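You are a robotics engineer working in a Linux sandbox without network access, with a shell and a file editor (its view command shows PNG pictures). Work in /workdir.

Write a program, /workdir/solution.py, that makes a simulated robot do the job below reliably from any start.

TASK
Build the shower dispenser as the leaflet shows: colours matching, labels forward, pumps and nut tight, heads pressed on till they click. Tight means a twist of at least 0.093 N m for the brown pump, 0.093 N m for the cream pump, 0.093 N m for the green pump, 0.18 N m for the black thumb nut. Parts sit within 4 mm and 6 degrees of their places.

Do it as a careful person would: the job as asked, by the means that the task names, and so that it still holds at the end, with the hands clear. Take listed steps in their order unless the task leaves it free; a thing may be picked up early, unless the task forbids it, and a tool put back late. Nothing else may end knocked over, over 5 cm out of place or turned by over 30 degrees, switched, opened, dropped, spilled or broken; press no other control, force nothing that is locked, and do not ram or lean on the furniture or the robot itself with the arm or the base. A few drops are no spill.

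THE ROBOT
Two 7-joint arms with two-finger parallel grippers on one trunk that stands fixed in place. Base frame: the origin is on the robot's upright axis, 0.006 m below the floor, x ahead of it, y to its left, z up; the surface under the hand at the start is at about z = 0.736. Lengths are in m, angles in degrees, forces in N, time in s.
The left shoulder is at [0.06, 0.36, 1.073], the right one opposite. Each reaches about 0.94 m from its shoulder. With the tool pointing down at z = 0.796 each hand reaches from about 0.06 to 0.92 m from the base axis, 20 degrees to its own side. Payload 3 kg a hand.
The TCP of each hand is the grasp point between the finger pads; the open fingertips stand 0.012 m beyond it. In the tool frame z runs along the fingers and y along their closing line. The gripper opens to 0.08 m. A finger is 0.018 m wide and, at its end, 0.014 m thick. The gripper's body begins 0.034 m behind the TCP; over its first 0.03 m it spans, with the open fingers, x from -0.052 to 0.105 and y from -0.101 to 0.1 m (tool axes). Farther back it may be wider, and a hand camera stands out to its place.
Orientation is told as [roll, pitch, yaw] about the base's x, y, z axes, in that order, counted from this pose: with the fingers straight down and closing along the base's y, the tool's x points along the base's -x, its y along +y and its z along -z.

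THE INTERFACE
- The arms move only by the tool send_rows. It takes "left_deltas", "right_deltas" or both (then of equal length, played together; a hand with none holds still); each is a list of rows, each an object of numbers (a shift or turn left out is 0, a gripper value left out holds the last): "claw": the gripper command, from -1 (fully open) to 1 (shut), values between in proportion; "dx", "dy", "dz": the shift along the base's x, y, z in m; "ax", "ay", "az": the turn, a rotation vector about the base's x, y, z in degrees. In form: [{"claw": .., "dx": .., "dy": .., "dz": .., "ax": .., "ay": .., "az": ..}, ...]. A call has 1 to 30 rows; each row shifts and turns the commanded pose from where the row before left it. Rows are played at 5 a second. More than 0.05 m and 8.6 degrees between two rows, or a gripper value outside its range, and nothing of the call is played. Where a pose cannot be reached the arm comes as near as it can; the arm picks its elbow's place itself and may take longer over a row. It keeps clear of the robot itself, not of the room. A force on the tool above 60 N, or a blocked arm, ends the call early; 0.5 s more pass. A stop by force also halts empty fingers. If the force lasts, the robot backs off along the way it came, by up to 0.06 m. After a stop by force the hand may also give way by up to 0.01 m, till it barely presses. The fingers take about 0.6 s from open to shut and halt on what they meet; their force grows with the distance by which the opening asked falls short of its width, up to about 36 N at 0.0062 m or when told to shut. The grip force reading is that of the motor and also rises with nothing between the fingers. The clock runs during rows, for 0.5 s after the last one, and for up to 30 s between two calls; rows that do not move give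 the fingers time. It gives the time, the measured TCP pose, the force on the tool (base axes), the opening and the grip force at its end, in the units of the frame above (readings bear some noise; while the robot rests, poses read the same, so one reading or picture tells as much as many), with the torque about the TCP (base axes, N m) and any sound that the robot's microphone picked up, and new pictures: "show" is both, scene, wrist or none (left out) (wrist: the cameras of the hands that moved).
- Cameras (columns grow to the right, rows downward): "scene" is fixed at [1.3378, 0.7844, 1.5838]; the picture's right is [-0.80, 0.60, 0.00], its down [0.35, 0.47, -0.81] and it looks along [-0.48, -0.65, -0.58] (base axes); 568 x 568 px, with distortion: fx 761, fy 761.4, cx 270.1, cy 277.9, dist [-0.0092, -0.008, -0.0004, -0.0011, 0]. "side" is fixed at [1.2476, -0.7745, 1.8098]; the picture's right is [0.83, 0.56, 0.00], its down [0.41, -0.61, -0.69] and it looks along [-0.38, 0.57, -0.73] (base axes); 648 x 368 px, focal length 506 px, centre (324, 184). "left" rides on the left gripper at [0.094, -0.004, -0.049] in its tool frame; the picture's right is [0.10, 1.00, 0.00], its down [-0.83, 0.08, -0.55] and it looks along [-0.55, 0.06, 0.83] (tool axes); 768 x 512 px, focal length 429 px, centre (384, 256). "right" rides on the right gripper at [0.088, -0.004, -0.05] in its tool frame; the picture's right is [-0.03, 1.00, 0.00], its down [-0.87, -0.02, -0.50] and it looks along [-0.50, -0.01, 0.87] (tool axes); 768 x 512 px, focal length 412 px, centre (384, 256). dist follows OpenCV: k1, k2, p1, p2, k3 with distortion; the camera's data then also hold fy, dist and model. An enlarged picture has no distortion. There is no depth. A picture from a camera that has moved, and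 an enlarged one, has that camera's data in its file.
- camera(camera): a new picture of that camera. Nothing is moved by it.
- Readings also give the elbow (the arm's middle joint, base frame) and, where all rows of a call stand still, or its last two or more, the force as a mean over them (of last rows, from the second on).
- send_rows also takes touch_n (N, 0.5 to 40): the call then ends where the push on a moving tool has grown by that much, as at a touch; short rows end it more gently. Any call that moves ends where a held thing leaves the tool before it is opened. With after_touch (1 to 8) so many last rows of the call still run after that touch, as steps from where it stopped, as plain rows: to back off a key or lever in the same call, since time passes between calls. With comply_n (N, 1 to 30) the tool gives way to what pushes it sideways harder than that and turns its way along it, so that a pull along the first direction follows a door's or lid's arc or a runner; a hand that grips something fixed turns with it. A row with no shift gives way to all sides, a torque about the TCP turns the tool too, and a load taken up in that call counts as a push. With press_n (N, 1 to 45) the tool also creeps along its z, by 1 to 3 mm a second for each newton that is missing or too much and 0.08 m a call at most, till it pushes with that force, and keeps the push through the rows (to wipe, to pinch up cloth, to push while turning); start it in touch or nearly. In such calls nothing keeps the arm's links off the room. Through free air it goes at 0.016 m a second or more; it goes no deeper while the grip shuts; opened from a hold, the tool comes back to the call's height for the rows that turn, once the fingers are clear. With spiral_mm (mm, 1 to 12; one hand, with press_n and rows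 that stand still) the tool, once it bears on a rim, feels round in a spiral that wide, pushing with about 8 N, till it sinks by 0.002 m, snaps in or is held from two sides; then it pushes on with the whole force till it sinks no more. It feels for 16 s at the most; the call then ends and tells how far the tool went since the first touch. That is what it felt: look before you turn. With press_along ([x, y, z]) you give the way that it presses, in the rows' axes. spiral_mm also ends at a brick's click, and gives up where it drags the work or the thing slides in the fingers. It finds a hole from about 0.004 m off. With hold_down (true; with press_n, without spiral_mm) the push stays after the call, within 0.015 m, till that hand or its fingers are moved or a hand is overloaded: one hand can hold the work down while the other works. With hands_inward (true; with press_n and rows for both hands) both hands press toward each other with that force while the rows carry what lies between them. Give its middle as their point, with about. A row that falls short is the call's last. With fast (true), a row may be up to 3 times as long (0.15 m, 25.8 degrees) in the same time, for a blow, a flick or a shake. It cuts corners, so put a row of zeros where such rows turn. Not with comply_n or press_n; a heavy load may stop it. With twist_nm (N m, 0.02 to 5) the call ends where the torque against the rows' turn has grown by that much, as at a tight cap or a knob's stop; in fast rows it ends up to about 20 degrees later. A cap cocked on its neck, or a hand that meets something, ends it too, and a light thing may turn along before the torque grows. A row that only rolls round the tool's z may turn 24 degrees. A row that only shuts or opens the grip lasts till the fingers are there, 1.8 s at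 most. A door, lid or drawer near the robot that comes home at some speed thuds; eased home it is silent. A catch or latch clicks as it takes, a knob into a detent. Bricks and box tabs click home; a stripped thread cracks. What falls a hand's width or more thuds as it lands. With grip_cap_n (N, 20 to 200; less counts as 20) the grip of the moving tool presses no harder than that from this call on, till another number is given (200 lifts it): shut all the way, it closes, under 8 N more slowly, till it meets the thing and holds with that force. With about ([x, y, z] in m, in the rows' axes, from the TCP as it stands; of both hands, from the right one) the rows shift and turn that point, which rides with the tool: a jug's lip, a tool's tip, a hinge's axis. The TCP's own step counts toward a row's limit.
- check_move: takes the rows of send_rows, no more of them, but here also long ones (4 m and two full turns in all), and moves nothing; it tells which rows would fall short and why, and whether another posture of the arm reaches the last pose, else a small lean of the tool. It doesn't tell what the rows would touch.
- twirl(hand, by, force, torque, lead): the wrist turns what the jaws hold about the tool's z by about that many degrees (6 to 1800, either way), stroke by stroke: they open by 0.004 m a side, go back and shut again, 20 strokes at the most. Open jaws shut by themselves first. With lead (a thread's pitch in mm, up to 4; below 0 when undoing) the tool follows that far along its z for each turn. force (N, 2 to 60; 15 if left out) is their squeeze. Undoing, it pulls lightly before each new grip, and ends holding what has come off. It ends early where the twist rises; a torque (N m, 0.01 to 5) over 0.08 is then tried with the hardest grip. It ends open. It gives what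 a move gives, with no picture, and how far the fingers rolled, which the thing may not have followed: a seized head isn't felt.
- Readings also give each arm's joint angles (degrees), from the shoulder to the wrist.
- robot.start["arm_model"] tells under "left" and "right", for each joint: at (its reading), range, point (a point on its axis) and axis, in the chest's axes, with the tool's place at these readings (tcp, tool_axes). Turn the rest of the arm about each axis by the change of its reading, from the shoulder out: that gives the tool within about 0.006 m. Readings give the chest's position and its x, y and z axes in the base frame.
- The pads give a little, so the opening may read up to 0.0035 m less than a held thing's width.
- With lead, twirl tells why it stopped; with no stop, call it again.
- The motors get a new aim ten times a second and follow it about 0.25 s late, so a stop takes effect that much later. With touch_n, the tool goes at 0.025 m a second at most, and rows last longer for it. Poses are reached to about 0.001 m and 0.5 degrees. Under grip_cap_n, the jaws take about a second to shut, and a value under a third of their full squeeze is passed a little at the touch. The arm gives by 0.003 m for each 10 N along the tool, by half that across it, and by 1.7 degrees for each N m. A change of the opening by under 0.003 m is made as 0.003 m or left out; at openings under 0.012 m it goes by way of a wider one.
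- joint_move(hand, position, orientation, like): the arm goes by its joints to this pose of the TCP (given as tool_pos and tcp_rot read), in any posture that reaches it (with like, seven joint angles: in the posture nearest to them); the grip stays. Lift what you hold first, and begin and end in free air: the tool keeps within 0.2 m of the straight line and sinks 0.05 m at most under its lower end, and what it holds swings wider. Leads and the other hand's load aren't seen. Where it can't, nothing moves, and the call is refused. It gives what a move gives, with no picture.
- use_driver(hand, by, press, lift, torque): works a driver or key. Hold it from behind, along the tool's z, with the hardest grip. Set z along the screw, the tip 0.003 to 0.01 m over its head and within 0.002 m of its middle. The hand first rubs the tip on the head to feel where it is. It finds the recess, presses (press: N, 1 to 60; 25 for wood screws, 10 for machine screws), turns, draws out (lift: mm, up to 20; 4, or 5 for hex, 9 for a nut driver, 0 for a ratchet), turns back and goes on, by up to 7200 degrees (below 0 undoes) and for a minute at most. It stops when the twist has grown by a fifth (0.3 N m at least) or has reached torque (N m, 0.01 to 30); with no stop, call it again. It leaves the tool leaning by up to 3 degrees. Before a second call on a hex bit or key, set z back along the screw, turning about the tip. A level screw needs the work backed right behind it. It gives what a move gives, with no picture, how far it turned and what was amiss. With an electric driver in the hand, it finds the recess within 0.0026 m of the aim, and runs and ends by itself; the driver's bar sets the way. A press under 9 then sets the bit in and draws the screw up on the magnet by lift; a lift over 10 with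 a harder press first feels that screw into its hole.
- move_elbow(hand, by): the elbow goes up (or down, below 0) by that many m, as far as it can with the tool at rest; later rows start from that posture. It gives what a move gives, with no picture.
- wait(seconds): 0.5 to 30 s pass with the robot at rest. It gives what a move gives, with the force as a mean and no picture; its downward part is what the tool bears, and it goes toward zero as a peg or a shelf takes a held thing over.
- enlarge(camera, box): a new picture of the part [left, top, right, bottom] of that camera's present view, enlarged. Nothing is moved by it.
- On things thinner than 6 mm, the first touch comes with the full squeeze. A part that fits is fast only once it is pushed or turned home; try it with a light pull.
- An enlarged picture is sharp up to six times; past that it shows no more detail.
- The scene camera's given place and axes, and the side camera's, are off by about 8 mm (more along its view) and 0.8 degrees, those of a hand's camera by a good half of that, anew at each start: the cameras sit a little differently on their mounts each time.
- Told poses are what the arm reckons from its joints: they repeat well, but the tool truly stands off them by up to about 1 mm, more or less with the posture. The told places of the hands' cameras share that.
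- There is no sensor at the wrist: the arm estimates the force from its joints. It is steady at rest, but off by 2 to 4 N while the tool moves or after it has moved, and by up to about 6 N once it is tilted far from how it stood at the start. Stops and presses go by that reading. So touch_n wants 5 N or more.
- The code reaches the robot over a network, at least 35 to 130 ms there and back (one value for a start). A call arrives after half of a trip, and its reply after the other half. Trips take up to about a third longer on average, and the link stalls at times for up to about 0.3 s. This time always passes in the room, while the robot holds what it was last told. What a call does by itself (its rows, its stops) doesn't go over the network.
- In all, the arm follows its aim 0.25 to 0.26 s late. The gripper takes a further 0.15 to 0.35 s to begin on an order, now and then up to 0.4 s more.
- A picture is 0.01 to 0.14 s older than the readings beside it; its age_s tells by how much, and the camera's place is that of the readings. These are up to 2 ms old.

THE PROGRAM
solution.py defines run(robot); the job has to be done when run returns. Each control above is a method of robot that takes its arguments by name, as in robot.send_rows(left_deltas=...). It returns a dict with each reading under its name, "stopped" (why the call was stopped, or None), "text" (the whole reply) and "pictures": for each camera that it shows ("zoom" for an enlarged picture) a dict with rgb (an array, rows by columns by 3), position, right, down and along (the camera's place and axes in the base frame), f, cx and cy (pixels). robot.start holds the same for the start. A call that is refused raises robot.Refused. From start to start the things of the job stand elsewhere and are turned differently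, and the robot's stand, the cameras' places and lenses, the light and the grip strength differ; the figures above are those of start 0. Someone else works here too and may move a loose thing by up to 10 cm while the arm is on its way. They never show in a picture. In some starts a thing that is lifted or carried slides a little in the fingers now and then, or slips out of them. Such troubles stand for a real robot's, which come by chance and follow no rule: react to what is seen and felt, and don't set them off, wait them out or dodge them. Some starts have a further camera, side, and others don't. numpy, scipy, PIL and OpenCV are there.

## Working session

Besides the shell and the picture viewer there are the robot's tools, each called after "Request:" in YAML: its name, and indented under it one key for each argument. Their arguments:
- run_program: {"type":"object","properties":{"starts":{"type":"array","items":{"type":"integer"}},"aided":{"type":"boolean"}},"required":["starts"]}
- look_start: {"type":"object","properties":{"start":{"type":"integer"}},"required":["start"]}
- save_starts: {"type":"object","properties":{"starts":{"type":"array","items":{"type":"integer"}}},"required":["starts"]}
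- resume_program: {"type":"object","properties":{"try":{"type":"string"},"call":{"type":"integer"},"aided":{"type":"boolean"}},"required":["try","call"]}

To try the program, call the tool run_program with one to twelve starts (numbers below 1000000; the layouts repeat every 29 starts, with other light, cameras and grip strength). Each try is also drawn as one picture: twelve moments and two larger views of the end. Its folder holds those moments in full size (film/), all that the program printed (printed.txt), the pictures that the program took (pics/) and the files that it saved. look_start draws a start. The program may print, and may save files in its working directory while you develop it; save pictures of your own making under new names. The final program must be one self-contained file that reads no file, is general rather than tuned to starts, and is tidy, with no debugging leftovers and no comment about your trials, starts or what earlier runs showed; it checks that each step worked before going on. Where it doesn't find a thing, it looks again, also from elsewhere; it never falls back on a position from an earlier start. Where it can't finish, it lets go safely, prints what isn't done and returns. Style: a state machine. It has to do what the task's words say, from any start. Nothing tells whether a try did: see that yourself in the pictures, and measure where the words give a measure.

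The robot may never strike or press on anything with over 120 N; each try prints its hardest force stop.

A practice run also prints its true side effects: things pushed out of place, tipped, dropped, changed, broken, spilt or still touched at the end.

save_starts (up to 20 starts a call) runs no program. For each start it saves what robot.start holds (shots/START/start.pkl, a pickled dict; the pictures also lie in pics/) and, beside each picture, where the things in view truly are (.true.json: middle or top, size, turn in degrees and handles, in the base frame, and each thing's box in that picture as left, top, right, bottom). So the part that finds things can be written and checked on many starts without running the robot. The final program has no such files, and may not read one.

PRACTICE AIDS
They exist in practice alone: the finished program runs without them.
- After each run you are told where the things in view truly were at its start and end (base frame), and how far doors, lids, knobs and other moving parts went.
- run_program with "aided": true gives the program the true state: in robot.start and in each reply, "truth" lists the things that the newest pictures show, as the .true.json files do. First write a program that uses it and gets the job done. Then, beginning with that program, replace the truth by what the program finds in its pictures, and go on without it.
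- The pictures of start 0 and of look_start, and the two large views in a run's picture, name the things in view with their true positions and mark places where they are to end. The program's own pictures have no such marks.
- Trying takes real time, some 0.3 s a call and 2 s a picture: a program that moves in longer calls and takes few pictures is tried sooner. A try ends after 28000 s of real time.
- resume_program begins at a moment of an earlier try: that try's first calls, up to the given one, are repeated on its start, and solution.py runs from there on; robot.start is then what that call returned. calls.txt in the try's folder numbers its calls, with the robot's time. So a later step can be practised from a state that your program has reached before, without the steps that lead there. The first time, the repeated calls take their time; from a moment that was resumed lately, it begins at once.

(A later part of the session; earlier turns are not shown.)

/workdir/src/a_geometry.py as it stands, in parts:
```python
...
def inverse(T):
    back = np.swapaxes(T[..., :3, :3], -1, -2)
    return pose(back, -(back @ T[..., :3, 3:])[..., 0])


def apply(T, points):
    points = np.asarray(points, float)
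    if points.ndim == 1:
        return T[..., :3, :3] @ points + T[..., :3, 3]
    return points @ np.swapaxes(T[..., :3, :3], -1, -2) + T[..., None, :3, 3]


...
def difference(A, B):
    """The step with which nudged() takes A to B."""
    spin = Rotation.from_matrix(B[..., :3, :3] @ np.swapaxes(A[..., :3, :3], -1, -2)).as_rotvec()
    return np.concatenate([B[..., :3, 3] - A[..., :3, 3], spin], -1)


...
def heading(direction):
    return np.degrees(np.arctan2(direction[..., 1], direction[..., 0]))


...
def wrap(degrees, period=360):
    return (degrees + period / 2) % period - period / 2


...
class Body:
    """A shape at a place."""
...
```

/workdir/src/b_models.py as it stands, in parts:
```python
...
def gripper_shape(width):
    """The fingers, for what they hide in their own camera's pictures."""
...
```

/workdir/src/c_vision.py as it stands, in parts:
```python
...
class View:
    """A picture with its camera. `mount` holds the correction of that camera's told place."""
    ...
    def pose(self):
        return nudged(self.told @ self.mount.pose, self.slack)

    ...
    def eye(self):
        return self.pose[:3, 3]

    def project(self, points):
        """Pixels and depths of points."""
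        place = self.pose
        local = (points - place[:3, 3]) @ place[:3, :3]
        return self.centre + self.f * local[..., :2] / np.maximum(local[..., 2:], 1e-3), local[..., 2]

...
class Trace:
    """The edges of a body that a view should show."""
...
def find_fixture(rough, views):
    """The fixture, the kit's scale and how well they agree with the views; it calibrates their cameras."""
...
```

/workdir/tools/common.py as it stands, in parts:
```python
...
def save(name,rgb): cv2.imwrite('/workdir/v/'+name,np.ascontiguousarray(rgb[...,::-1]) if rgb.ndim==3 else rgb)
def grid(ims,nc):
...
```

```bash
cd /workdir && cat src/c_vision.py src/d_scene.py
```

```text
from b_models import *
# ---------------------------------------------------------------- pictures

class View:
    """A picture with its camera. `mount` holds the correction of that camera's told place."""

    def __init__(self, picture, mount=None, blinds=()):
        self.rgb, self.f = np.ascontiguousarray(picture["rgb"]), picture["f"]
        self.centre = np.array([picture["cx"], picture["cy"]]) - 0.5
        self.size = np.array(self.rgb.shape[1::-1])
        axes = np.array([picture["right"], picture["down"], picture["along"]]).T
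        self.told = pose(Rotation.from_matrix(axes).as_matrix(), picture["position"])
        self.mount, self.blinds, self.slack = mount or Body(None, np.eye(4)), list(blinds), np.zeros(6)
        self.smooth = cv2.GaussianBlur(self.rgb.astype(np.float32), (0, 0), 0.8)

    @property
    def pose(self):
        return nudged(self.told @ self.mount.pose, self.slack)

    @property
    def eye(self):
        return self.pose[:3, 3]

    def project(self, points):
        """Pixels and depths of points."""
        place = self.pose
        local = (points - place[:3, 3]) @ place[:3, :3]
        return self.centre + self.f * local[..., :2] / np.maximum(local[..., 2:], 1e-3), local[..., 2]

    def within(self, pixels, border=4):
        return ((pixels > border) & (pixels < self.size - 1 - border)).all(-1)

    def sees(self, points, bodies=(), swell=1 * MM):
        seen, eye = self.within(self.project(points)[0]), self.eye
        for body, margin in [(b, 3 * MM) for b in self.blinds] + [(b, swell) for b in bodies]:
            seen[seen] = ~body.hides(points[seen], eye, margin)
        return seen

    def colours(self, points):
        return sample(self.smooth, self.project(points)[0])

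    def edges(self, pixels, normals, reach):
        """Offsets along the normals to the likeliest edge within reach pixels, and how clear each is (0 to 1)."""
        steps = np.arange(-np.ceil(reach) - 2, np.ceil(reach) + 2.5)
        aside = np.array([-1.5, 0, 1.5])[:, None, None, None] * (normals[:, ::-1] * [1, -1])[:, None]
        strips = sample(self.smooth, pixels[:, None] + steps[:, None] * normals[:, None] + aside)
        middle = strips.mean(0)
        across = contrast(middle[:, 2:], middle[:, :-2])
        sideways = contrast(strips[0], strips[2])[:, 2:-2] / 1.5
        before, here, after = across[:, :-2], across[:, 1:-1], across[:, 2:]
        strength = here / np.sqrt(middle[:, 2:-2].mean(-1) + 15)
        clear = ((here >= before) & (here > after) & (here > 1.7 * sideways)) * strength ** 2 / (strength ** 2 + 0.4)
        best = (clear * (1 + 0.1 * np.log1p(strength)) * np.exp(-(steps[2:-2] / reach) ** 2)).argmax(1)
        a, b, c, clear = (values[np.arange(len(best)), best] for values in (before, here, after, clear))
        return steps[best + 2] + np.clip(0.5 * (a - c) / np.minimum(a - 2 * b + c, -1e-6), -0.5, 0.5), clear


def sample(image, pixels):
    flat = np.clip(pixels, -9999, 9999).reshape(-1, 2).astype(np.float32)
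    padded = np.vstack([flat, np.zeros((256 - len(flat) % 256, 2), np.float32)]).reshape(-1, 256, 2)
    values = cv2.remap(image, padded, None, cv2.INTER_LINEAR, borderMode=cv2.BORDER_REPLICATE)
    return values.reshape((-1,) + image.shape[2:])[:len(flat)].reshape(pixels.shape[:-1] + image.shape[2:])


def contrast(a, b):
    """How much two colours differ; a change of hue counts for more than a change of light."""
    change, grey = a - b, a + b + 1
    light = np.einsum("...k,...k", change, grey) ** 2 / np.einsum("...k,...k", grey, grey)
    return np.sqrt(np.maximum(light + 6 * (np.einsum("...k,...k", change, change) - light), 0) / 3)


class Trace:
    """The edges of a body that a view should show."""

    def __init__(self, body, view, others=(), most=400):
        self.body, self.view = body, view
        shape, eye = body.shape, apply(inverse(body.pose), view.eye)
        shown, silhouette = shape.outline(eye)
        index = np.flatnonzero(shown)
        index = index[view.within(view.project(apply(body.pose, shape.points[index]))[0])]
        stride = len(index) // most + 1
        index = index[::stride]
        index = index[~shape.hides(shape.points[index], eye)]
        self.index = index[view.sees(apply(body.pose, shape.points[index]), [b for b in others if b is not body])]
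        self.silhouette = silhouette[self.index]
        sight = unit(eye - shape.points[self.index])
        self.lengths = shape.lengths[self.index] * norm(np.cross(shape.tangents[self.index], sight))

    def match(self, reach, growth=1.0):
        """Seeks each edge within reach metres of where it should be."""
        body, view = self.body, self.view
        self.points = apply(body.pose, body.shape.points[self.index] * growth)
        self.pixels, depths = view.project(self.points)
        ahead = view.project(self.points + 1e-4 * body.shape.tangents[self.index] @ body.pose[:3, :3].T)[0]
        self.normals = unit(ahead - self.pixels)[:, ::-1] * [1, -1]
        self.reach = float(np.clip(reach * view.f / np.median(depths), 1.5, 40))
        self.offsets, self.clear = view.edges(self.pixels, self.normals, self.reach)
        spread = 0.35 * self.reach
        self.weights = self.lengths * self.clear / (1 + (self.offsets / spread) ** 2) / (spread + 0.5) ** 2
        slant = ((self.pixels - view.centre) * self.normals).sum(1) / view.f
        self.slopes = np.c_[self.normals, -slant] * (view.f / depths[:, None]) @ view.pose[:3, :3].T
        return self

    def rates(self, origin):
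        """Pixels of offset for each unit of a shift, and of a turn about origin."""
        return np.c_[self.slopes, np.cross(self.points - origin, self.slopes)]

    @property
    def hits(self):
        return self.clear * np.exp(-(self.offsets / (0.75 * self.reach)) ** 2)


def traces(body, views, others=(), most=400):
    return [trace for trace in (Trace(body, view, others, most) for view in views) if len(trace.index) > 5]


def agreement(body, views, others=(), reach=1.5 * MM):
    """The share of the body's edges that the views confirm."""
    matched = [trace.match(reach) for trace in traces(body, views, others)]
    return sum(t.hits @ t.lengths for t in matched) / (sum(t.lengths.sum() for t in matched) + 5)


FREE = (0.01, 0.01, 0.01, 0.3, 0.3, 0.3)
LEVEL = (0.01, 0.01, 1e-6, 1e-6, 1e-6, 0.3)


def fit(body, views, reaches, others=(), freedom=FREE, axes=np.eye(3), stretch=None):
    """Moves a body till its edges lie on those of the views.

    reaches: how far edges are sought (mm), round by round. freedom: how far it is likely to be off, along and
    about the axes. stretch: rows that tell along which of its own axes it may also grow; gives that growth.
    """
    first, growth = body.pose, np.ones(3)
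    stretch = np.zeros((0, 3)) if stretch is None else np.array(stretch, float)
    both = np.kron(np.eye(2), axes)
    prior = np.eye(6 + len(stretch)) * 400
    prior[:6, :6] = both @ np.diag(np.array(freedom) ** -2.0) @ both.T
    for reach in reaches:
        shown = traces(body, views, others)
        for _ in range(2):
            normal, pull = prior.copy(), prior[:, :6] @ difference(body.pose, first)
            for trace in shown:
                trace.match(reach * MM, growth)
                swelling = (trace.slopes @ body.pose[:3, :3] * body.shape.points[trace.index]) @ stretch.T
                rates = np.c_[trace.rates(body.pose[:3, 3]), swelling]
                normal += rates.T @ (rates * trace.weights[:, None])
                pull += rates.T @ (trace.weights * trace.offsets)
            step = np.linalg.solve(normal, pull)
            body.pose, growth = nudged(body.pose, step), growth + step[6:] @ stretch
    return growth


# ---------------------------------------------------------------- the fixture

TABLE_HEIGHT = 0.736
SLACK = np.array([0.5 * MM] * 3 + [0.001] * 3)


def find_board(views):
    """A rough pose of the work board: the large oblong that is greener and darker than the wood round it."""
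    cell = 0.008
    xs, ys = np.arange(0.1, 1.3, cell), np.arange(-1.0, 1.0, cell)
    floor = np.stack(np.meshgrid(xs, ys, [TABLE_HEIGHT], indexing="ij"), -1)[:, :, 0]
    votes, counts = np.zeros((2,) + floor.shape[:2], np.float32)
    for view in views:
        pixels = view.project(floor)[0]
        seen = view.within(pixels)
        colour = np.log(sample(cv2.blur(view.smooth, (5, 5)), pixels) + 4)
        green, light = colour[..., 1] - colour[..., 0], colour[..., 0]
        if seen.sum() > 500:
            wood = seen & (light >= np.percentile(light[seen], 60))
            green, light = green - np.median(green[wood]), light - np.median(light[wood])
            votes += seen * np.where((green > 0.07) & (light < -0.25) & (light > -1.4), 1, -1)
            counts += seen
    votes /= np.maximum(counts, 1)
    patch = np.stack(np.meshgrid(*[np.arange(-55, 56) * cell] * 2, [0], indexing="ij"), -1)[:, :, 0]
    half = np.array([np.ptp(BOARD_X), np.ptp(BOARD_Y)]) * MM / 2
    best = (-np.inf, None)
    for yaw in range(0, 180, 2):
        outside = (np.abs(patch @ turn(Z, yaw)[:3, :2]) - half).max(-1)
        mask = (outside < 0) * 1.0 - ((outside > 0.01) & (outside < 0.06))
        score = cv2.filter2D(votes, -1, (mask / np.abs(mask).sum()).astype(np.float32), borderType=cv2.BORDER_CONSTANT)
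        if score.max() > best[0]:
            best = (score.max(), shift(floor.reshape(-1, 3)[score.argmax()]) @ turn(Z, yaw))
    return best[1] if best[0] > 0.25 else None


def calibrate(fixture, views, reaches, others=()):
    """Fits the fixture's pose and size together with the places of the cameras. Gives its growth."""
    mounts = list({id(view.mount): view.mount for view in views}.values())
    growth = 1.0
    for reach in reaches:
        shown = traces(fixture, views, others, 900)
        slack = SLACK if reach < 4 else SLACK / 100
        spreads = np.concatenate([[0.02, 0.02, 0.02, 1e-7, 1e-7, 0.1, 0.05]]
                                 + [[0.004] * 3 + [0.01] * 3] * len(mounts) + [slack] * len(shown))
        for _ in range(2):
            normal = np.diag(spreads ** -2.0)
            pull = -normal @ np.concatenate([np.zeros(7)] + [difference(np.eye(4), m.pose) for m in mounts]
                                            + [trace.view.slack for trace in shown])
            for k, trace in enumerate(shown):
                trace.match(reach * MM, growth)
                camera, origin = trace.view.pose, fixture.pose[:3, 3]
                own = -trace.rates(camera[:3, 3])
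                rates = np.c_[trace.rates(origin), (trace.slopes * (trace.points - origin)).sum(1),
                              own @ np.kron(np.eye(2), camera[:3, :3]), own]
                at = np.r_[0:7, 7 + 6 * mounts.index(trace.view.mount) + np.arange(6),
                           7 + 6 * (len(mounts) + k) + np.arange(6)]
                normal[np.ix_(at, at)] += rates.T @ (rates * trace.weights[:, None])
                pull[at] += rates.T @ (trace.weights * trace.offsets)
            step = np.linalg.solve(normal, pull)
            fixture.pose, growth = nudged(fixture.pose, step), growth * (1 + step[6])
            steps = step[7:].reshape(-1, 6)
            for mount, move in zip(mounts, steps):
                mount.pose = mount.pose @ nudged(np.eye(4), move)
            for trace, move in zip(shown, steps[len(mounts):]):
                trace.view.slack = trace.view.slack + move
    return growth


def find_fixture(rough, views):
    """The fixture, the kit's scale and how well they agree with the views; it calibrates their cameras."""
    centred = shift([0, -np.mean(BOARD_Y) * MM, 0])
    board, scale = Body(board_shape(1.0), rough @ centred), 1.0
    for reaches in ((35, 25, 18), (12, 8, 5)):
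        scale *= calibrate(board, views, reaches)
        board.shape = board_shape(scale)
    shape = fixture_shape(scale)
    ways = [Body(shape, about(board.middle, turn(Z, yaw)) @ board.pose) for yaw in (0, 180)]
    fixture = max(ways, key=lambda body: agreement(body, views, reach=5 * MM))
    for reaches in ((8, 6, 4), (3, 2, 1.2)):
        scale *= calibrate(fixture, views, reaches)
        fixture.shape = fixture_shape(scale)
    return fixture, scale, agreement(fixture, views)
from c_vision import *
class Obstacles:
    FAR = 0.025
    def __init__(self, points, ground):
        self.tree, self.ground = cKDTree(points, balanced_tree=False, compact_nodes=False), ground
    def gaps(self, centres, radii):
        distance = self.tree.query(centres, distance_upper_bound=np.max(radii) + self.FAR, eps=0.02)[0]
        return (np.minimum(distance, centres[..., 2] - self.ground(centres)) - radii).min(-1, initial=self.FAR)
class Scene:
    def obstacles(self, without=()):
        return Obstacles(np.zeros((1,3)), lambda p: TABLE_HEIGHT+0.29)
```

```bash
cd /workdir && cat src/e_arm.py; cat tools/common.py
```

```text
from d_scene import *
# ---------------------------------------------------------------- the arms

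TOOL_DOWN = np.diag([-1.0, 1.0, -1.0])
WIDEST = 0.08


class Trouble(Exception):
    """A step did not work out; the state machine decides how to go on."""


def balls(radius, xs, ys, zs):
    centres = box(xs, ys, zs)
    return np.c_[centres, np.full(len(centres), radius)] * MM


# Balls (x, y, z, radius) that fill one finger, counted from its pad, and the gripper's body, in tool axes.
FINGER = np.vstack([balls(3, (-6.3, 0, 6.3), (3, 7.3, 11.7), (9.3, 3, -3)), balls(7, (-4, 4), [17.3], [-28])]
                   + [balls(4.5, (-5.5, 0, 5.5), [y], [z]) for y, z in ((12, -9), (15.5, -15), (19, -21))])
PALM = np.vstack([balls(10, (-9, 9), np.linspace(-89, 89, 15), [-44]), balls(22, [0], np.linspace(-80, 80, 11), [-60]),
                  balls(28, [0], np.linspace(-76, 76, 7), (-84, -106)), balls(9, [-44], (-9, 9), (-56, -67, -78)),
                  balls(25, [100], [0], [-68])]
                 + [balls(11, [x], [0], [z]) for x, z in ((38, -92), (53, -86), (68, -80))])
WRIST = np.vstack([balls(47, [0], [0], (-145, -170, -195, -220)), balls(25, (-15, 15), (50, 78), [-137]),
                   balls(20, (-26, 26), (-15, 15), [-128]), balls(15, [0], (-58, -82), [-124])])


class Chain:
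    """The kinematics of one arm, for many postures at once."""

    def __init__(self, model, chest):
        self.at = np.radians(model["at"])
        self.low, self.high = np.radians(model["range"]).T
        self.points, self.axes = apply(chest, model["point"]), unit(model["axis"]) @ chest[:3, :3].T
        self.tool = chest @ pose(Rotation.from_matrix(np.transpose(model["tool_axes"])).as_matrix(), model["tcp"])
        self.twists = np.zeros((7, 4, 4))
        self.twists[:, :3, :3] = np.cross(np.eye(3), self.axes[:, None])
        self.twists[:, :3, 3] = np.cross(self.points, self.axes)
        self.squares = self.twists @ self.twists
        self.rest = np.radians([0, 20, 0, 95, 0, 70, -45])
        shoulder, upper, elbow, wrist = self.points[1:5]
        forearm = self.axes[4] * np.sign(self.axes[4] @ (wrist - elbow))
        limbs = [(1, shoulder + k * (upper - shoulder), 0.075) for k in (0, 0.25, 0.5, 0.75)]
        limbs += [(3, elbow + k * self.axes[3], 0.065) for k in (-0.05, 0.05)]
        limbs += [(3, wrist - k * forearm, 0.063) for k in (0.33, 0.28, 0.23)]
        limbs += [(4, wrist + k * self.axes[5], 0.056) for k in (-0.01, 0.035, 0.08)]
        limbs += [(4, wrist - back * forearm + k * self.axes[5], 0.045)
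                  for back, k in ((0.18, 0.05), (0.13, 0.075), (0.07, 0.085))]
        self.limb_joints, self.limb_centres, self.limb_radii = (np.array(column) for column in zip(*limbs))

    def links(self, postures):
        change = (np.atleast_2d(postures) - self.at)[..., None, None]
        links = np.eye(4) + np.sin(change) * self.twists + (1 - np.cos(change)) * self.squares
        for joint in range(1, 7):
            links[:, joint] = links[:, joint - 1] @ links[:, joint]
        return links

    def forward(self, postures):
        return self.links(postures)[:, -1] @ self.tool

    def limbs(self, postures):
        links = self.links(postures)[:, self.limb_joints]
        return (links[..., :3, :3] @ self.limb_centres[..., None])[..., 0] + links[..., :3, 3]

    def jacobian(self, postures):
        links = self.links(postures)
        tools = links[:, -1] @ self.tool
        axes = np.einsum("njab,jb->nja", links[..., :3, :3], self.axes)
        points = np.einsum("njab,jb->nja", links[..., :3, :3], self.points) + links[..., :3, 3]
        return tools, np.concatenate([np.cross(axes, tools[:, None, :3, 3] - points), axes], 2).transpose(0, 2, 1)

    def solve(self, goals, postures, rounds=12, liking=None):
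        """Postures near the given ones (drawn towards liking) for these tool poses, and which are reached."""
        postures = np.array(np.broadcast_to(postures, (len(goals), 7)))
        for k in range(rounds):
            tools, jacobian = self.jacobian(postures)
            error = difference(tools, goals)[..., None]
            drift = np.zeros_like(postures)
            if liking is not None and k < rounds - 6:
                drift = (liking - postures) * [0, 0.2, 0.4, 0.1, 0.25, 0.1, 0]
                drift += 0.8 * (np.clip(postures, self.low + 0.4, self.high - 0.4) - postures)
            elif np.abs(error).max(initial=0) < 1e-4:
                break
            back = jacobian.transpose(0, 2, 1)
            step = drift + (back @ np.linalg.solve(jacobian @ back + 4e-4 * np.eye(6),
                                                   error - jacobian @ drift[..., None]))[..., 0]
            step *= 0.5 / np.maximum(np.abs(step).max(1, keepdims=True), 0.5)
            postures = np.clip(postures + step, self.low + 0.06, self.high - 0.06)
        return postures, norm(error[..., 0]) < 1e-3

    def postures_for(self, goals, swivel=0.0):
        """A natural posture for each tool pose, with the elbow swung out by about swivel radians."""
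        seeds = np.tile(self.rest, (len(goals), 1))
        wrists = goals[:, :3, 3] - 0.2 * goals[:, :3, 2] - self.points[0]
        seeds[:, 0] = np.radians(heading(wrists)) * self.axes[0, 2] - 0.8 * swivel
        seeds[:, 2] = swivel
        tools, jacobian = self.jacobian(seeds)
        local = np.swapaxes(tools[:, :3, :3], 1, 2) @ goals[:, :3, :3]
        roll = np.arctan2(local[:, 1, 0] - local[:, 0, 1], local[:, 0, 0] + local[:, 1, 1])
        seeds[:, 6] += roll * (jacobian[:, 3:, 6] * tools[:, :3, 2]).sum(1)
        return self.solve(goals, seeds, 22, seeds)

    def strain(self, postures):
        """How awkward postures are: 0 for easy ones, above 1 near a joint's stop or a singularity."""
        postures = np.atleast_2d(postures)
        jacobian = self.jacobian(postures)[1] * np.array([1, 1, 1, 0.4, 0.4, 0.4])[:, None]
        agility = np.sqrt(np.abs(np.linalg.eigvalsh(jacobian @ jacobian.transpose(0, 2, 1))[:, 0]))
        spare = np.minimum(postures - self.low, self.high - postures).min(1)
        stretched = np.clip((0.75 - postures[:, 3]) / 0.17, 0, None)
        return (0.025 / (agility + 1e-6)) ** 2 + (0.1 / np.maximum(spare, 1e-3)) ** 2 + stretched ** 2


class Hand:
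    """One arm with its gripper and camera."""

    def __init__(self, robot, name, scene):
        start = robot.start
        self.robot, self.name, self.scene, self.other = robot, name, scene, None
        self.chain = Chain(start["arm_model"][name], pose(np.transpose(start["chest axes"]), start["chest position"]))
        self.note(start)
        self.lens = inverse(self.pose) @ View(start["pictures"][name]).told
        self.mount = Body(None, np.eye(4))
        self.load, self.hold = None, None
        self.random = np.random.default_rng(0)

    # -- calls

    def note(self, reply):
        def read(key):
            return np.array(reply[f"{self.name}_{key}"], float)

        self.pose = pose(Rotation.from_euler("xyz", read("tcp_rot"), degrees=True).as_matrix() @ TOOL_DOWN,
                         read("tool_pos"))
        self.posture, self.force = np.radians(read("joint angles")), read("ft_force")
        self.width, self.torque = float(read("gripper_width")), read("ft_torque")
        self.stopped, self.text = reply["stopped"], reply["text"]

    def rows(self, steps, claw=None, **options):
        """Plays steps (a shift and a rotation vector each) in one call."""
        rows = [dict(zip(("dx", "dy", "dz", "ax", "ay", "az"), map(float, np.r_[s[:3], np.degrees(s[3:])])))
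                for s in steps]
        if claw is not None:
            rows[0]["claw"] = float(np.clip(claw, -1, 1))
        self.note(self.robot.send_rows(**{f"{self.name}_deltas": rows}, **options))

    def slide(self, goal, pace=0.02, **options):
        """Goes straight to a pose, pace metres a row. Tells whether it went all the way."""
        step = difference(self.pose, goal)
        count = len(line(self.pose, goal, pace, 7))
        for done in range(0, count, 30):
            self.rows([step / count] * min(30, count - done), **options)
            if self.stopped:
                return False
        return True

    def jaws(self, width, **options):
        self.rows(np.zeros((2, 6)), claw=1 - 2 * width / WIDEST, **options)

    def swing_to(self, posture, goal=None):
        goal = self.chain.forward(posture)[0] if goal is None else goal
        angles = Rotation.from_matrix(goal[:3, :3] @ TOOL_DOWN).as_euler("xyz", degrees=True)
        try:
            self.note(self.robot.joint_move(hand=self.name, position=goal[:3, 3].tolist(),
                                            orientation=angles.tolist(), like=np.degrees(posture).tolist()))
        except self.robot.Refused as refusal:
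            raise Trouble(f"the {self.name} arm refused a move: {refusal}") from None
        if self.stopped:
            raise Trouble(f"the {self.name} arm was stopped: {self.stopped}")

    def picture(self, points=None):
        """A view from the hand's camera, enlarged to show these points if any are given."""
        blinds = [Body(gripper_shape(self.width), self.pose)]
        if points is None:
            return View(self.robot.camera(camera=self.name)["pictures"][self.name], self.mount, blinds)
        first = self.robot.start["pictures"][self.name]
        size = np.array(first["rgb"].shape[1::-1])
        local = apply(inverse(self.camera), points)
        pixels = np.clip(size / 2 + first["f"] * local[:, :2] / np.maximum(local[:, 2:], 0.01), 0, size)
        half = size / 2 * np.clip(((np.ptp(pixels, axis=0) + 40) / size).max(), 0.25, 1)
        middle = np.clip((pixels.min(0) + pixels.max(0)) / 2, half, size - half)
        reply = self.robot.enlarge(camera=self.name, box=np.r_[middle - half, middle + half].round().tolist())
        return View(reply["pictures"]["zoom"], self.mount, blinds)

    # -- room

    @property
    def camera(self):
        return self.pose @ self.lens @ self.mount.pose

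    def tool_room(self, tools, width, obstacles, fingers=True):
        """The gap between the gripper, at each of these poses, and the obstacles."""
        room = np.full(len(tools), Obstacles.FAR)
        pads = [(FINGER + [0, width / 2, 0, 0]) * [1, side, 1, 1] for side in (-1, 1)] if fingers else []
        for group, allowance in [(pad, 0) for pad in pads] + [(PALM, 1.5 * MM), (WRIST, 4 * MM)]:
            open_ = room > -2 * MM
            gaps = obstacles.gaps(apply(tools[open_], group[:, :3]), group[:, 3] + allowance)
            room[open_] = np.minimum(room[open_], gaps)
        return room

    def bulk(self, postures):
        """Balls that fill the whole arm at these postures: their centres and radii."""
        tool = np.vstack([WRIST[:4], balls(50, [0], (-65, 0, 65), [-80]), balls(35, [90], [0], [-72]),
                          balls(35, [0], (-35, 35), [-15])])
        centres = np.concatenate([self.chain.limbs(postures), apply(self.chain.forward(postures), tool[:, :3])], 1)
        return centres, np.r_[self.chain.limb_radii, tool[:, 3]]

    def limb_room(self, postures, obstacles):
        return obstacles.gaps(self.chain.limbs(postures)[:, 4:], self.chain.limb_radii[4:] + 8 * MM)

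    def room(self, postures, obstacles):
        """The gap that the arm and its load leave to the obstacles and to the other arm."""
        tools = self.chain.forward(postures)
        room = np.minimum(self.tool_room(tools, self.width, obstacles), self.limb_room(postures, obstacles))
        if self.load:
            skin = self.load.shape.skin
            room = np.minimum(room, obstacles.gaps(apply(tools @ self.hold, skin[::len(skin) // 150 + 1]), 0.0))
        (mine, radii), (theirs, others) = self.bulk(postures), self.other.bulk(self.other.posture)
        apart = norm(mine[:, :, None] - theirs[0]) - radii[:, None] - others
        return np.minimum(room, apart.min((1, 2)) - 0.03)

    def reach(self, tools, obstacles):
        """For each tool pose, a posture whose limbs are clear, and its cost: infinite where there is none."""
        postures, costs = np.tile(self.chain.rest, (len(tools), 1)), np.full(len(tools), np.inf)
        near = norm(tools[:, :3, 3] - 0.207 * tools[:, :3, 2] - self.chain.points[0]) < 0.81
        for swivel in (0.0, -0.9, 0.9):
            todo = np.flatnonzero(near & (costs > 0.7))
            if len(todo):
                found, reached = self.chain.postures_for(tools[todo], swivel)
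                strain, room = self.chain.strain(found), self.limb_room(found, obstacles)
                cost = strain + 0.1 * abs(swivel) + 0.05 * found[:, 4] ** 2 + 0.5 * (1 - room / Obstacles.FAR)
                better = reached & (strain < 1) & (room > 3 * MM) & (cost < costs[todo])
                postures[todo[better]], costs[todo[better]] = found[better], cost[better]
        return postures, costs

    # -- travel

    def route(self, target, obstacles):
        """Postures to swing through, in turn, to reach the target posture with nothing in the way."""
        ends = np.array([self.posture, target])
        end_room, tools = self.room(ends, obstacles), self.chain.forward(ends)

        def clear(a, b):
            way = np.linspace(a, b, int(np.abs(b - a) @ [0.8, 0.8, 0.7, 0.6, 0.3, 0.3, 0.15] / 0.025) + 2)
            from_ends = np.abs(way[:, None] - ends).max(2)
            needed = np.minimum((end_room - 2 * MM + 0.05 * from_ends).min(1), 0.9 * Obstacles.FAR)
            return all((self.room(way[k::4], obstacles) >= needed[k::4]).all() for k in (2, 0, 1, 3) if k < len(way))

        if clear(*ends):
            return [target]
        for height in tools[:, 2, 3].max() + np.array([0.0, 0.05, 0.12, 0.2, 0.3]):
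            raised = tools.copy()
            raised[:, 2, 3] = height
            first, second = self.chain.solve(raised, ends)[0]
            for stops in ([first], [second], [first, second]):
                if all(clear(a, b) for a, b in zip([ends[0]] + stops, stops + [target])):
                    return stops + [target]
        trees = [[(ends[0], [])], [(ends[1], [])]]
        for attempt in range(240):
            grown, waiting = trees[attempt % 2], trees[1 - attempt % 2]
            stop = ends[0] + self.random.random(7) * (ends[1] - ends[0]) + self.random.normal(size=7) * 0.3
            stop[1] -= 0.4 * self.random.random()
            stop = np.clip(stop, self.chain.low + 0.2, self.chain.high - 0.2)
            parent, trail = min(grown, key=lambda node: norm(node[0] - stop))
            if stop[3] > 0.6 and clear(parent, stop):
                grown.append((stop, trail + [stop]))
                partner, rest = min(waiting, key=lambda node: norm(node[0] - stop))
                if clear(stop, partner):
                    stops = trail + [stop] + rest[::-1]
                    return (stops[::-1] if attempt % 2 else stops) + [target]
        raise Trouble(f"the {self.name} arm finds no clear way")

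    def travel(self, target, goal=None):
        """Takes the arm through free air to a posture, whose tool pose is goal."""
        legs, last = [], self.posture
        for stop in self.route(target, self.scene.obstacles(without=[self.load])):
            count = int((np.abs(stop - last) / [0.8, 0.8, 0.8, 0.8, 1.0, 1.0, 2.5]).max()) + 1
            legs += list(np.linspace(last, stop, count + 1)[1:])
            last = stop
        for leg in legs[:-1]:
            self.swing_to(leg)
        self.swing_to(target, goal)

    def choose(self, tools, costs, margin=0.015):
        """The best of these tool poses to go to: its whole cost, its posture and the pose; or None."""
        obstacles = self.scene.obstacles(without=[self.load])
        keep = np.flatnonzero(np.isfinite(costs))
        keep = keep[self.tool_room(tools[keep], self.width, obstacles) > margin]
        postures, strain = self.reach(tools[keep], obstacles)
        total = costs[keep] + strain + 0.12 * np.abs(postures - self.posture).max(1, initial=0)
        for k in np.argsort(total)[:30]:
            if np.isfinite(total[k]) and self.room(postures[k], obstacles)[0] > margin / 2:
                return total[k], postures[k], tools[keep[k]]
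        return None

    def aims(self, eyes, target):
        """Tool poses that point the camera from each eye at the target, rolled in twelve ways, and their costs."""
        cameras = frame(target - np.atleast_2d(eyes), [0.6, 0.79, 0.1], eyes)[:, None] @ turn(Z, np.arange(0, 360, 30))
        tools = cameras @ inverse(self.lens @ self.mount.pose)
        lean = angle(tools[..., :3, 2], -Z)
        return tools, np.where(lean < 75, (lean / 70) ** 2, np.inf)

    def park(self):
        """Takes the arm up and to its own side, out of the other's way."""
        goal = pose(TOOL_DOWN, self.chain.points[0] * [1, 1.65, 1] + [0.33, 0, 0.12])
        if norm(self.pose[:3, 3] - goal[:3, 3]) > 0.02:
            self.travel(self.chain.postures_for(goal[None])[0][0], goal)
import pickle, json, glob, numpy as np, cv2
def start(s): return pickle.load(open(f'/workdir/shots/{s}/start.pkl','rb'))
def truth(s):
    T={}
    for f in glob.glob(f'/workdir/shots/{s}/pics/*.true.json'):
        for t in json.load(open(f))['things']:
            T[t['name']]=t
    return T
def save(name,rgb): cv2.imwrite('/workdir/v/'+name,np.ascontiguousarray(rgb[...,::-1]) if rgb.ndim==3 else rgb)
def grid(ims,nc):
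    h=max(i.shape[0] for i in ims); w=max(i.shape[1] for i in ims)
    nr=(len(ims)+nc-1)//nc
    G=np.zeros((nr*h,nc*w,3),np.uint8)
    for k,i in enumerate(ims):
        if i.ndim==2: i=np.dstack([i]*3)
        G[k//nc*h:k//nc*h+i.shape[0],k%nc*w:k%nc*w+i.shape[1]]=i
    return G
```

View /workdir/start0/pics/000_scene.png

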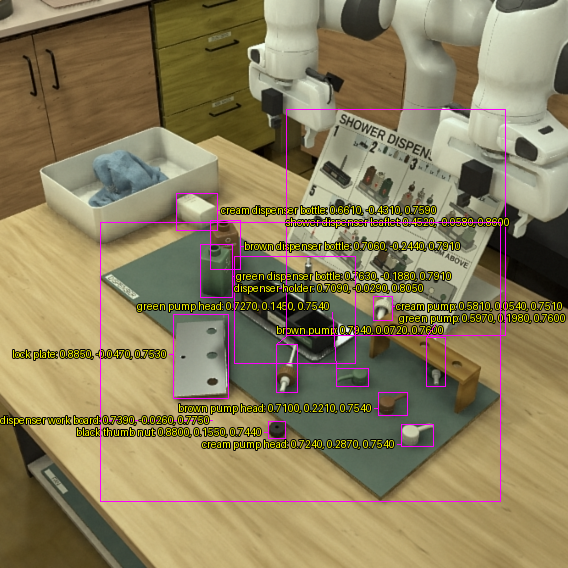

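```bash
cd /workdir && cat > dev/t2.py <<'E'
import sys,pickle; sys.path[:0]=['/workdir/src','/workdir/tools']
from common import *
s=sys.argv[1]
B,log,T,st=pickle.load(open(glob.glob(f'runs/00[89]_start{s}/survey.pkl')[0],'rb'))
save('a.png',cv2.resize(grid([l[1]['rgb'] for l in log],3),None,fx=0.8,fy=0.8,interpolation=cv2.INTER_AREA))
E
python dev/t2.py 4
```

```text
(no output)
```

View /workdir/v/a.png

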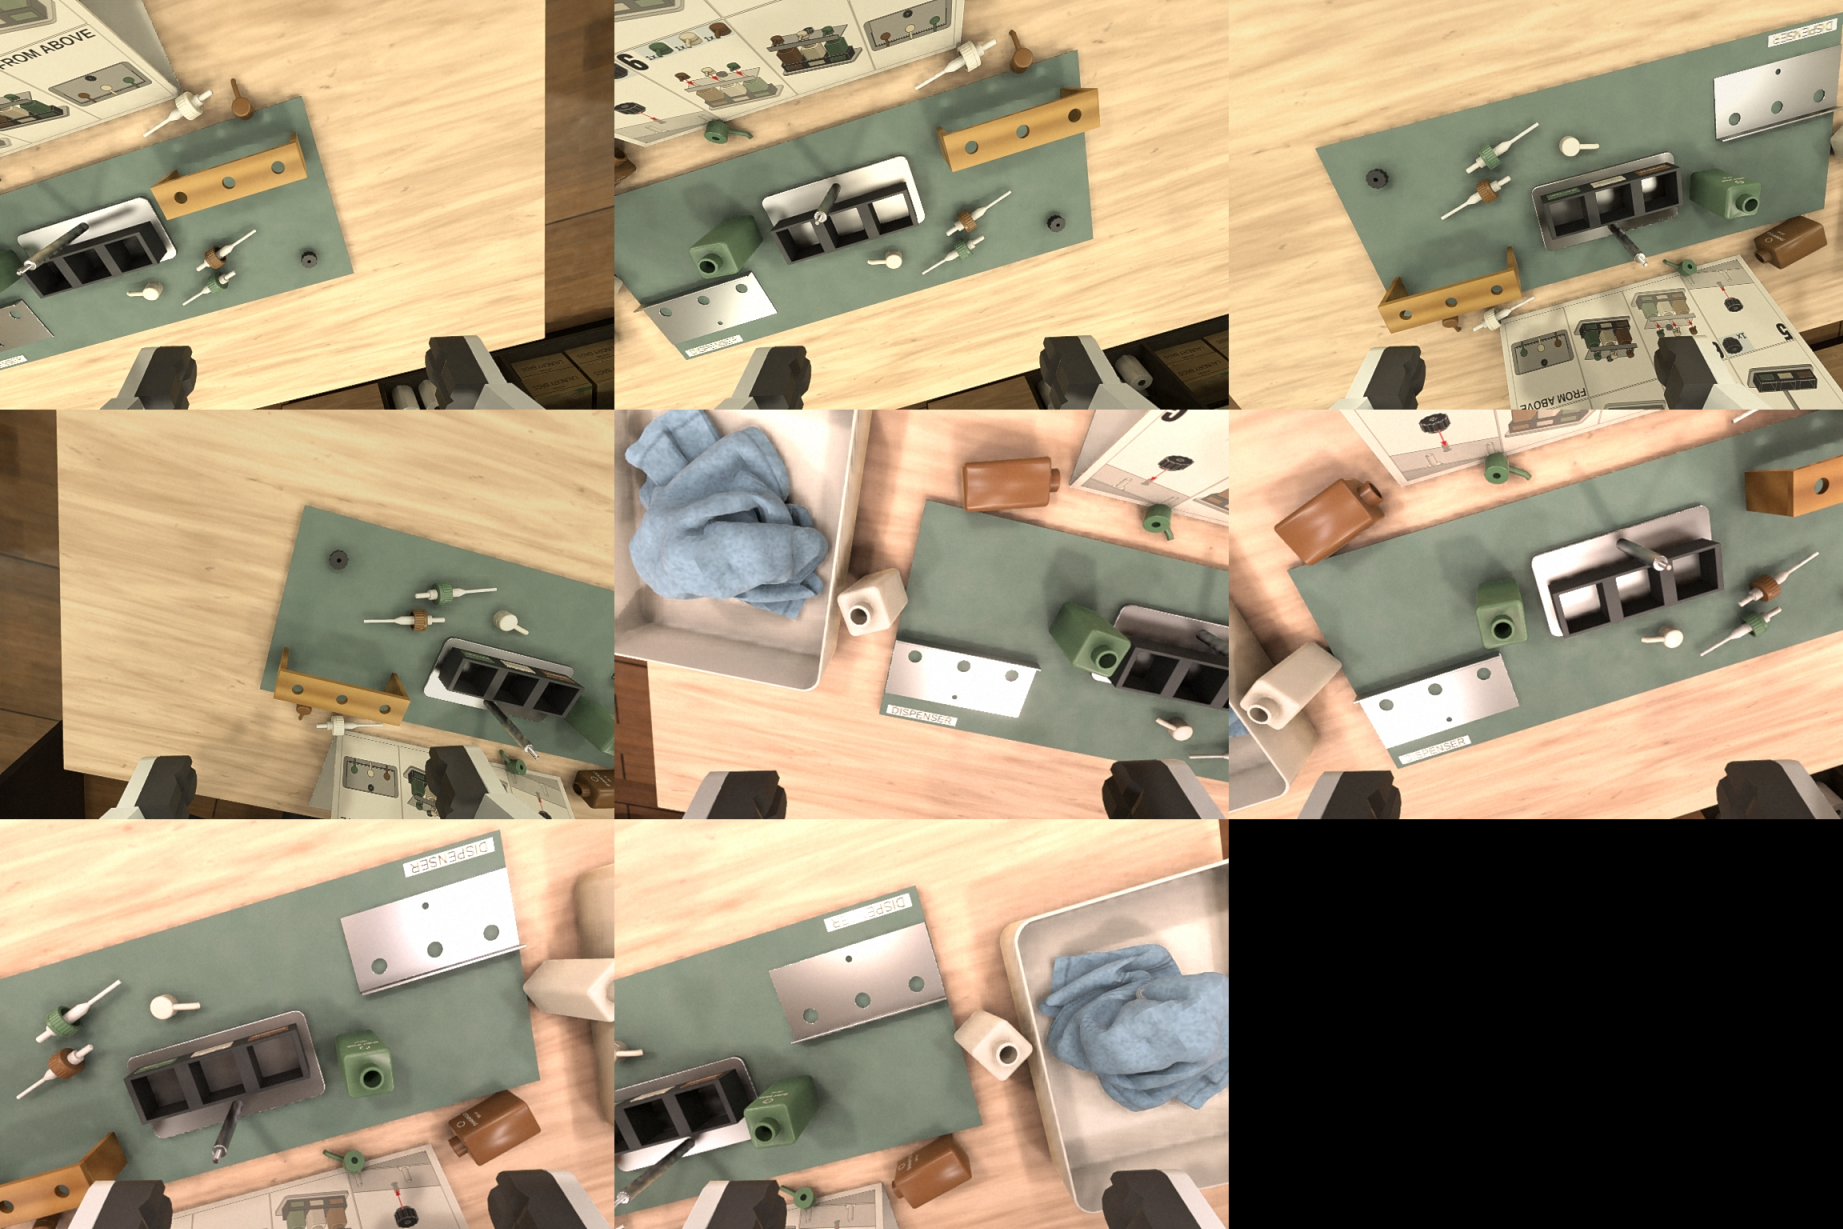

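```bash
cd /workdir && cat > dev/sv.py <<'E'
import sys,pickle,time,os; sys.path[:0]=['/workdir/src','/workdir/tools']
from common import *
from c_vision import *
def load(s):
    B,log,T,st=pickle.load(open(sorted(glob.glob(f'/workdir/runs/*_start{s}/survey.pkl'))[-1],'rb'))
    mounts={h:Body(None,np.eye(4)) for h in HANDS}
    views=[View(p,mounts[h],[Body(gripper_shape(0.08),tool)]) for h,p,tool,q in log]
    for v,l in zip(views,log): v.hand=l[0]
    return B,views,T,st,mounts
def draw(view,bodies,others=None,img=None,col=(255,0,255),k=1):
    img=cv2.resize(view.rgb,None,fx=k,fy=k,interpolation=cv2.INTER_CUBIC) if img is None else img
    for b in bodies:
        t=Trace(b,view,bodies if others is None else others,3000)
        px=view.project(apply(b.pose,b.shape.points[t.index]))[0]
        for p in np.round((px+0.5)*k-0.5).astype(int): img[p[1],p[0]]=col
    return img
E
cat > dev/t3.py <<'E'
from sv import *
for s in map(int,sys.argv[1:]):
    B,views,T,st,mounts=load(s); t0=time.time()
    F,sc,ag=find_fixture(B,views)
    b=T['dispenser work board']; h=T['dispenser holder']
    print(s,'t %.1f ag %.2f scale %.4f true %.4f'%(time.time()-t0,ag,sc,b['size'][0]/0.695),'yaw err %.2f'%wrap(heading(F.pose[:3,0])-h['yaw']),'holder',(apply(inverse(F.pose),h['centre'])/MM/sc).round(1),'board',(apply(inverse(F.pose),b['centre'])/MM/sc).round(1),[ (difference(np.eye(4),m.pose)*([1e3]*3+[57.3]*3)).round(1).tolist() for m in mounts.values()])
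E
OPENBLAS_NUM_THREADS=1 python dev/t3.py 0 1 2 3 4 5 6 7 8 9 10 11
```

```text
0 t 0.5 ag 0.78 scale 0.9969 true 0.9971 yaw err 0.42 holder [-0.5  0.4 60.4] board [ -0.9 -29.9  30.3] [[-0.1, -1.6, -3.0, 0.5, 0.2, -0.0], [-3.1, -1.2, 1.7, 0.3, -0.8, 0.5]]
1 t 0.5 ag 0.81 scale 0.9946 true 0.9928 yaw err 0.38 holder [ 0.4  0.6 59.1] board [  0.1 -29.6  28.9] [[-2.4, -0.3, -6.1, 0.1, -0.3, 0.4], [-1.9, 1.6, 5.6, 0.1, 0.3, -0.0]]
2 t 0.5 ag 0.81 scale 1.0446 true 1.0432 yaw err 0.53 holder [-0.3  0.1 54.9] board [  0.  -29.6  25.3] [[2.7, 3.3, -4.0, -0.3, 0.3, 0.1], [-0.8, -0.7, 5.0, 0.1, 0.3, -0.2]]
3 t 0.5 ag 0.80 scale 1.0621 true 1.0604 yaw err 0.43 holder [ 0.5 -0.8 58.1] board [  0.2 -31.1  28. ] [[-1.7, -4.9, -6.3, -0.1, 0.0, 0.1], [1.3, -2.9, 3.6, 0.3, 0.1, -0.3]]
4 t 0.5 ag 0.80 scale 1.0365 true 1.0360 yaw err -0.21 holder [ 0.3  0.4 59.1] board [  0.4 -30.1  30.1] [[0.2, -1.4, -7.5, -0.5, 0.3, -0.1], [-5.0, -3.3, 5.4, 0.1, -0.3, -0.2]]
5 t 0.5 ag 0.78 scale 1.0496 true 1.0489 yaw err -0.20 holder [-0.4  0.2 58.4] board [ -0.6 -29.6  28.9] [[-5.4, -3.3, -0.7, 0.0, -0.3, -0.3], [-0.1, 2.5, 1.3, -0.6, 0.4, -0.0]]
6 t 0.5 ag 0.74 scale 1.0642 true 1.0633 yaw err 0.07 holder [ 0.1  0.  59.9] board [  0.3 -30.1  30.8] [[1.8, -1.1, -1.8, 0.3, 0.3, 0.0], [-1.5, -2.6, 0.9, 0.1, 0.2, 0.2]]
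7 t 0.5 ag 0.75 scale 0.9942 true 0.9957 yaw err 0.00 holder [ 0.5  0.  66.3] board [ -0.2 -29.6  37.1] [[0.5, -1.5, 2.5, -0.1, 0.1, -0.3], [-6.3, -0.8, -3.3, 0.2, 0.2, -0.2]]
8 t 0.5 ag 0.80 scale 1.0588 true 1.0590 yaw err -0.16 holder [-0.6  0.3 62.5] board [ -1.2 -30.1  33.2] [[1.2, -1.9, -2.3, -0.0, 0.3, -0.0], [-1.2, -4.3, 0.1, -0.1, -0.3, -0.3]]
9 t 0.5 ag 0.77 scale 1.0184 true 1.0201 yaw err 0.26 holder [ 0.5  0.9 64.4] board [ -0.1 -29.6  34. ] [[0.9, -3.3, -5.2, 0.2, -0.2, -0.1], [0.5, -2.5, 2.6, 0.1, -0.2, -0.5]]
10 t 0.5 ag 0.78 scale 1.0449 true 1.0446 yaw err 0.36 holder [-0.4 -0.3 58.5] board [ -0.4 -30.1  28.9] [[-0.8, 1.0, 4.6, -0.2, -0.0, -0.1], [3.0, 2.1, -3.6, -0.3, 0.5, -0.2]]
11 t 0.5 ag 0.82 scale 1.0571 true 1.0590 yaw err 0.07 holder [ 0.6  0.2 55.5] board [  0.3 -30.6  26.2] [[-2.9, -0.9, -4.9, -0.0, 0.6, -0.4], [-4.4, 3.8, 7.9, -0.4, -0.2, -0.0]]
```

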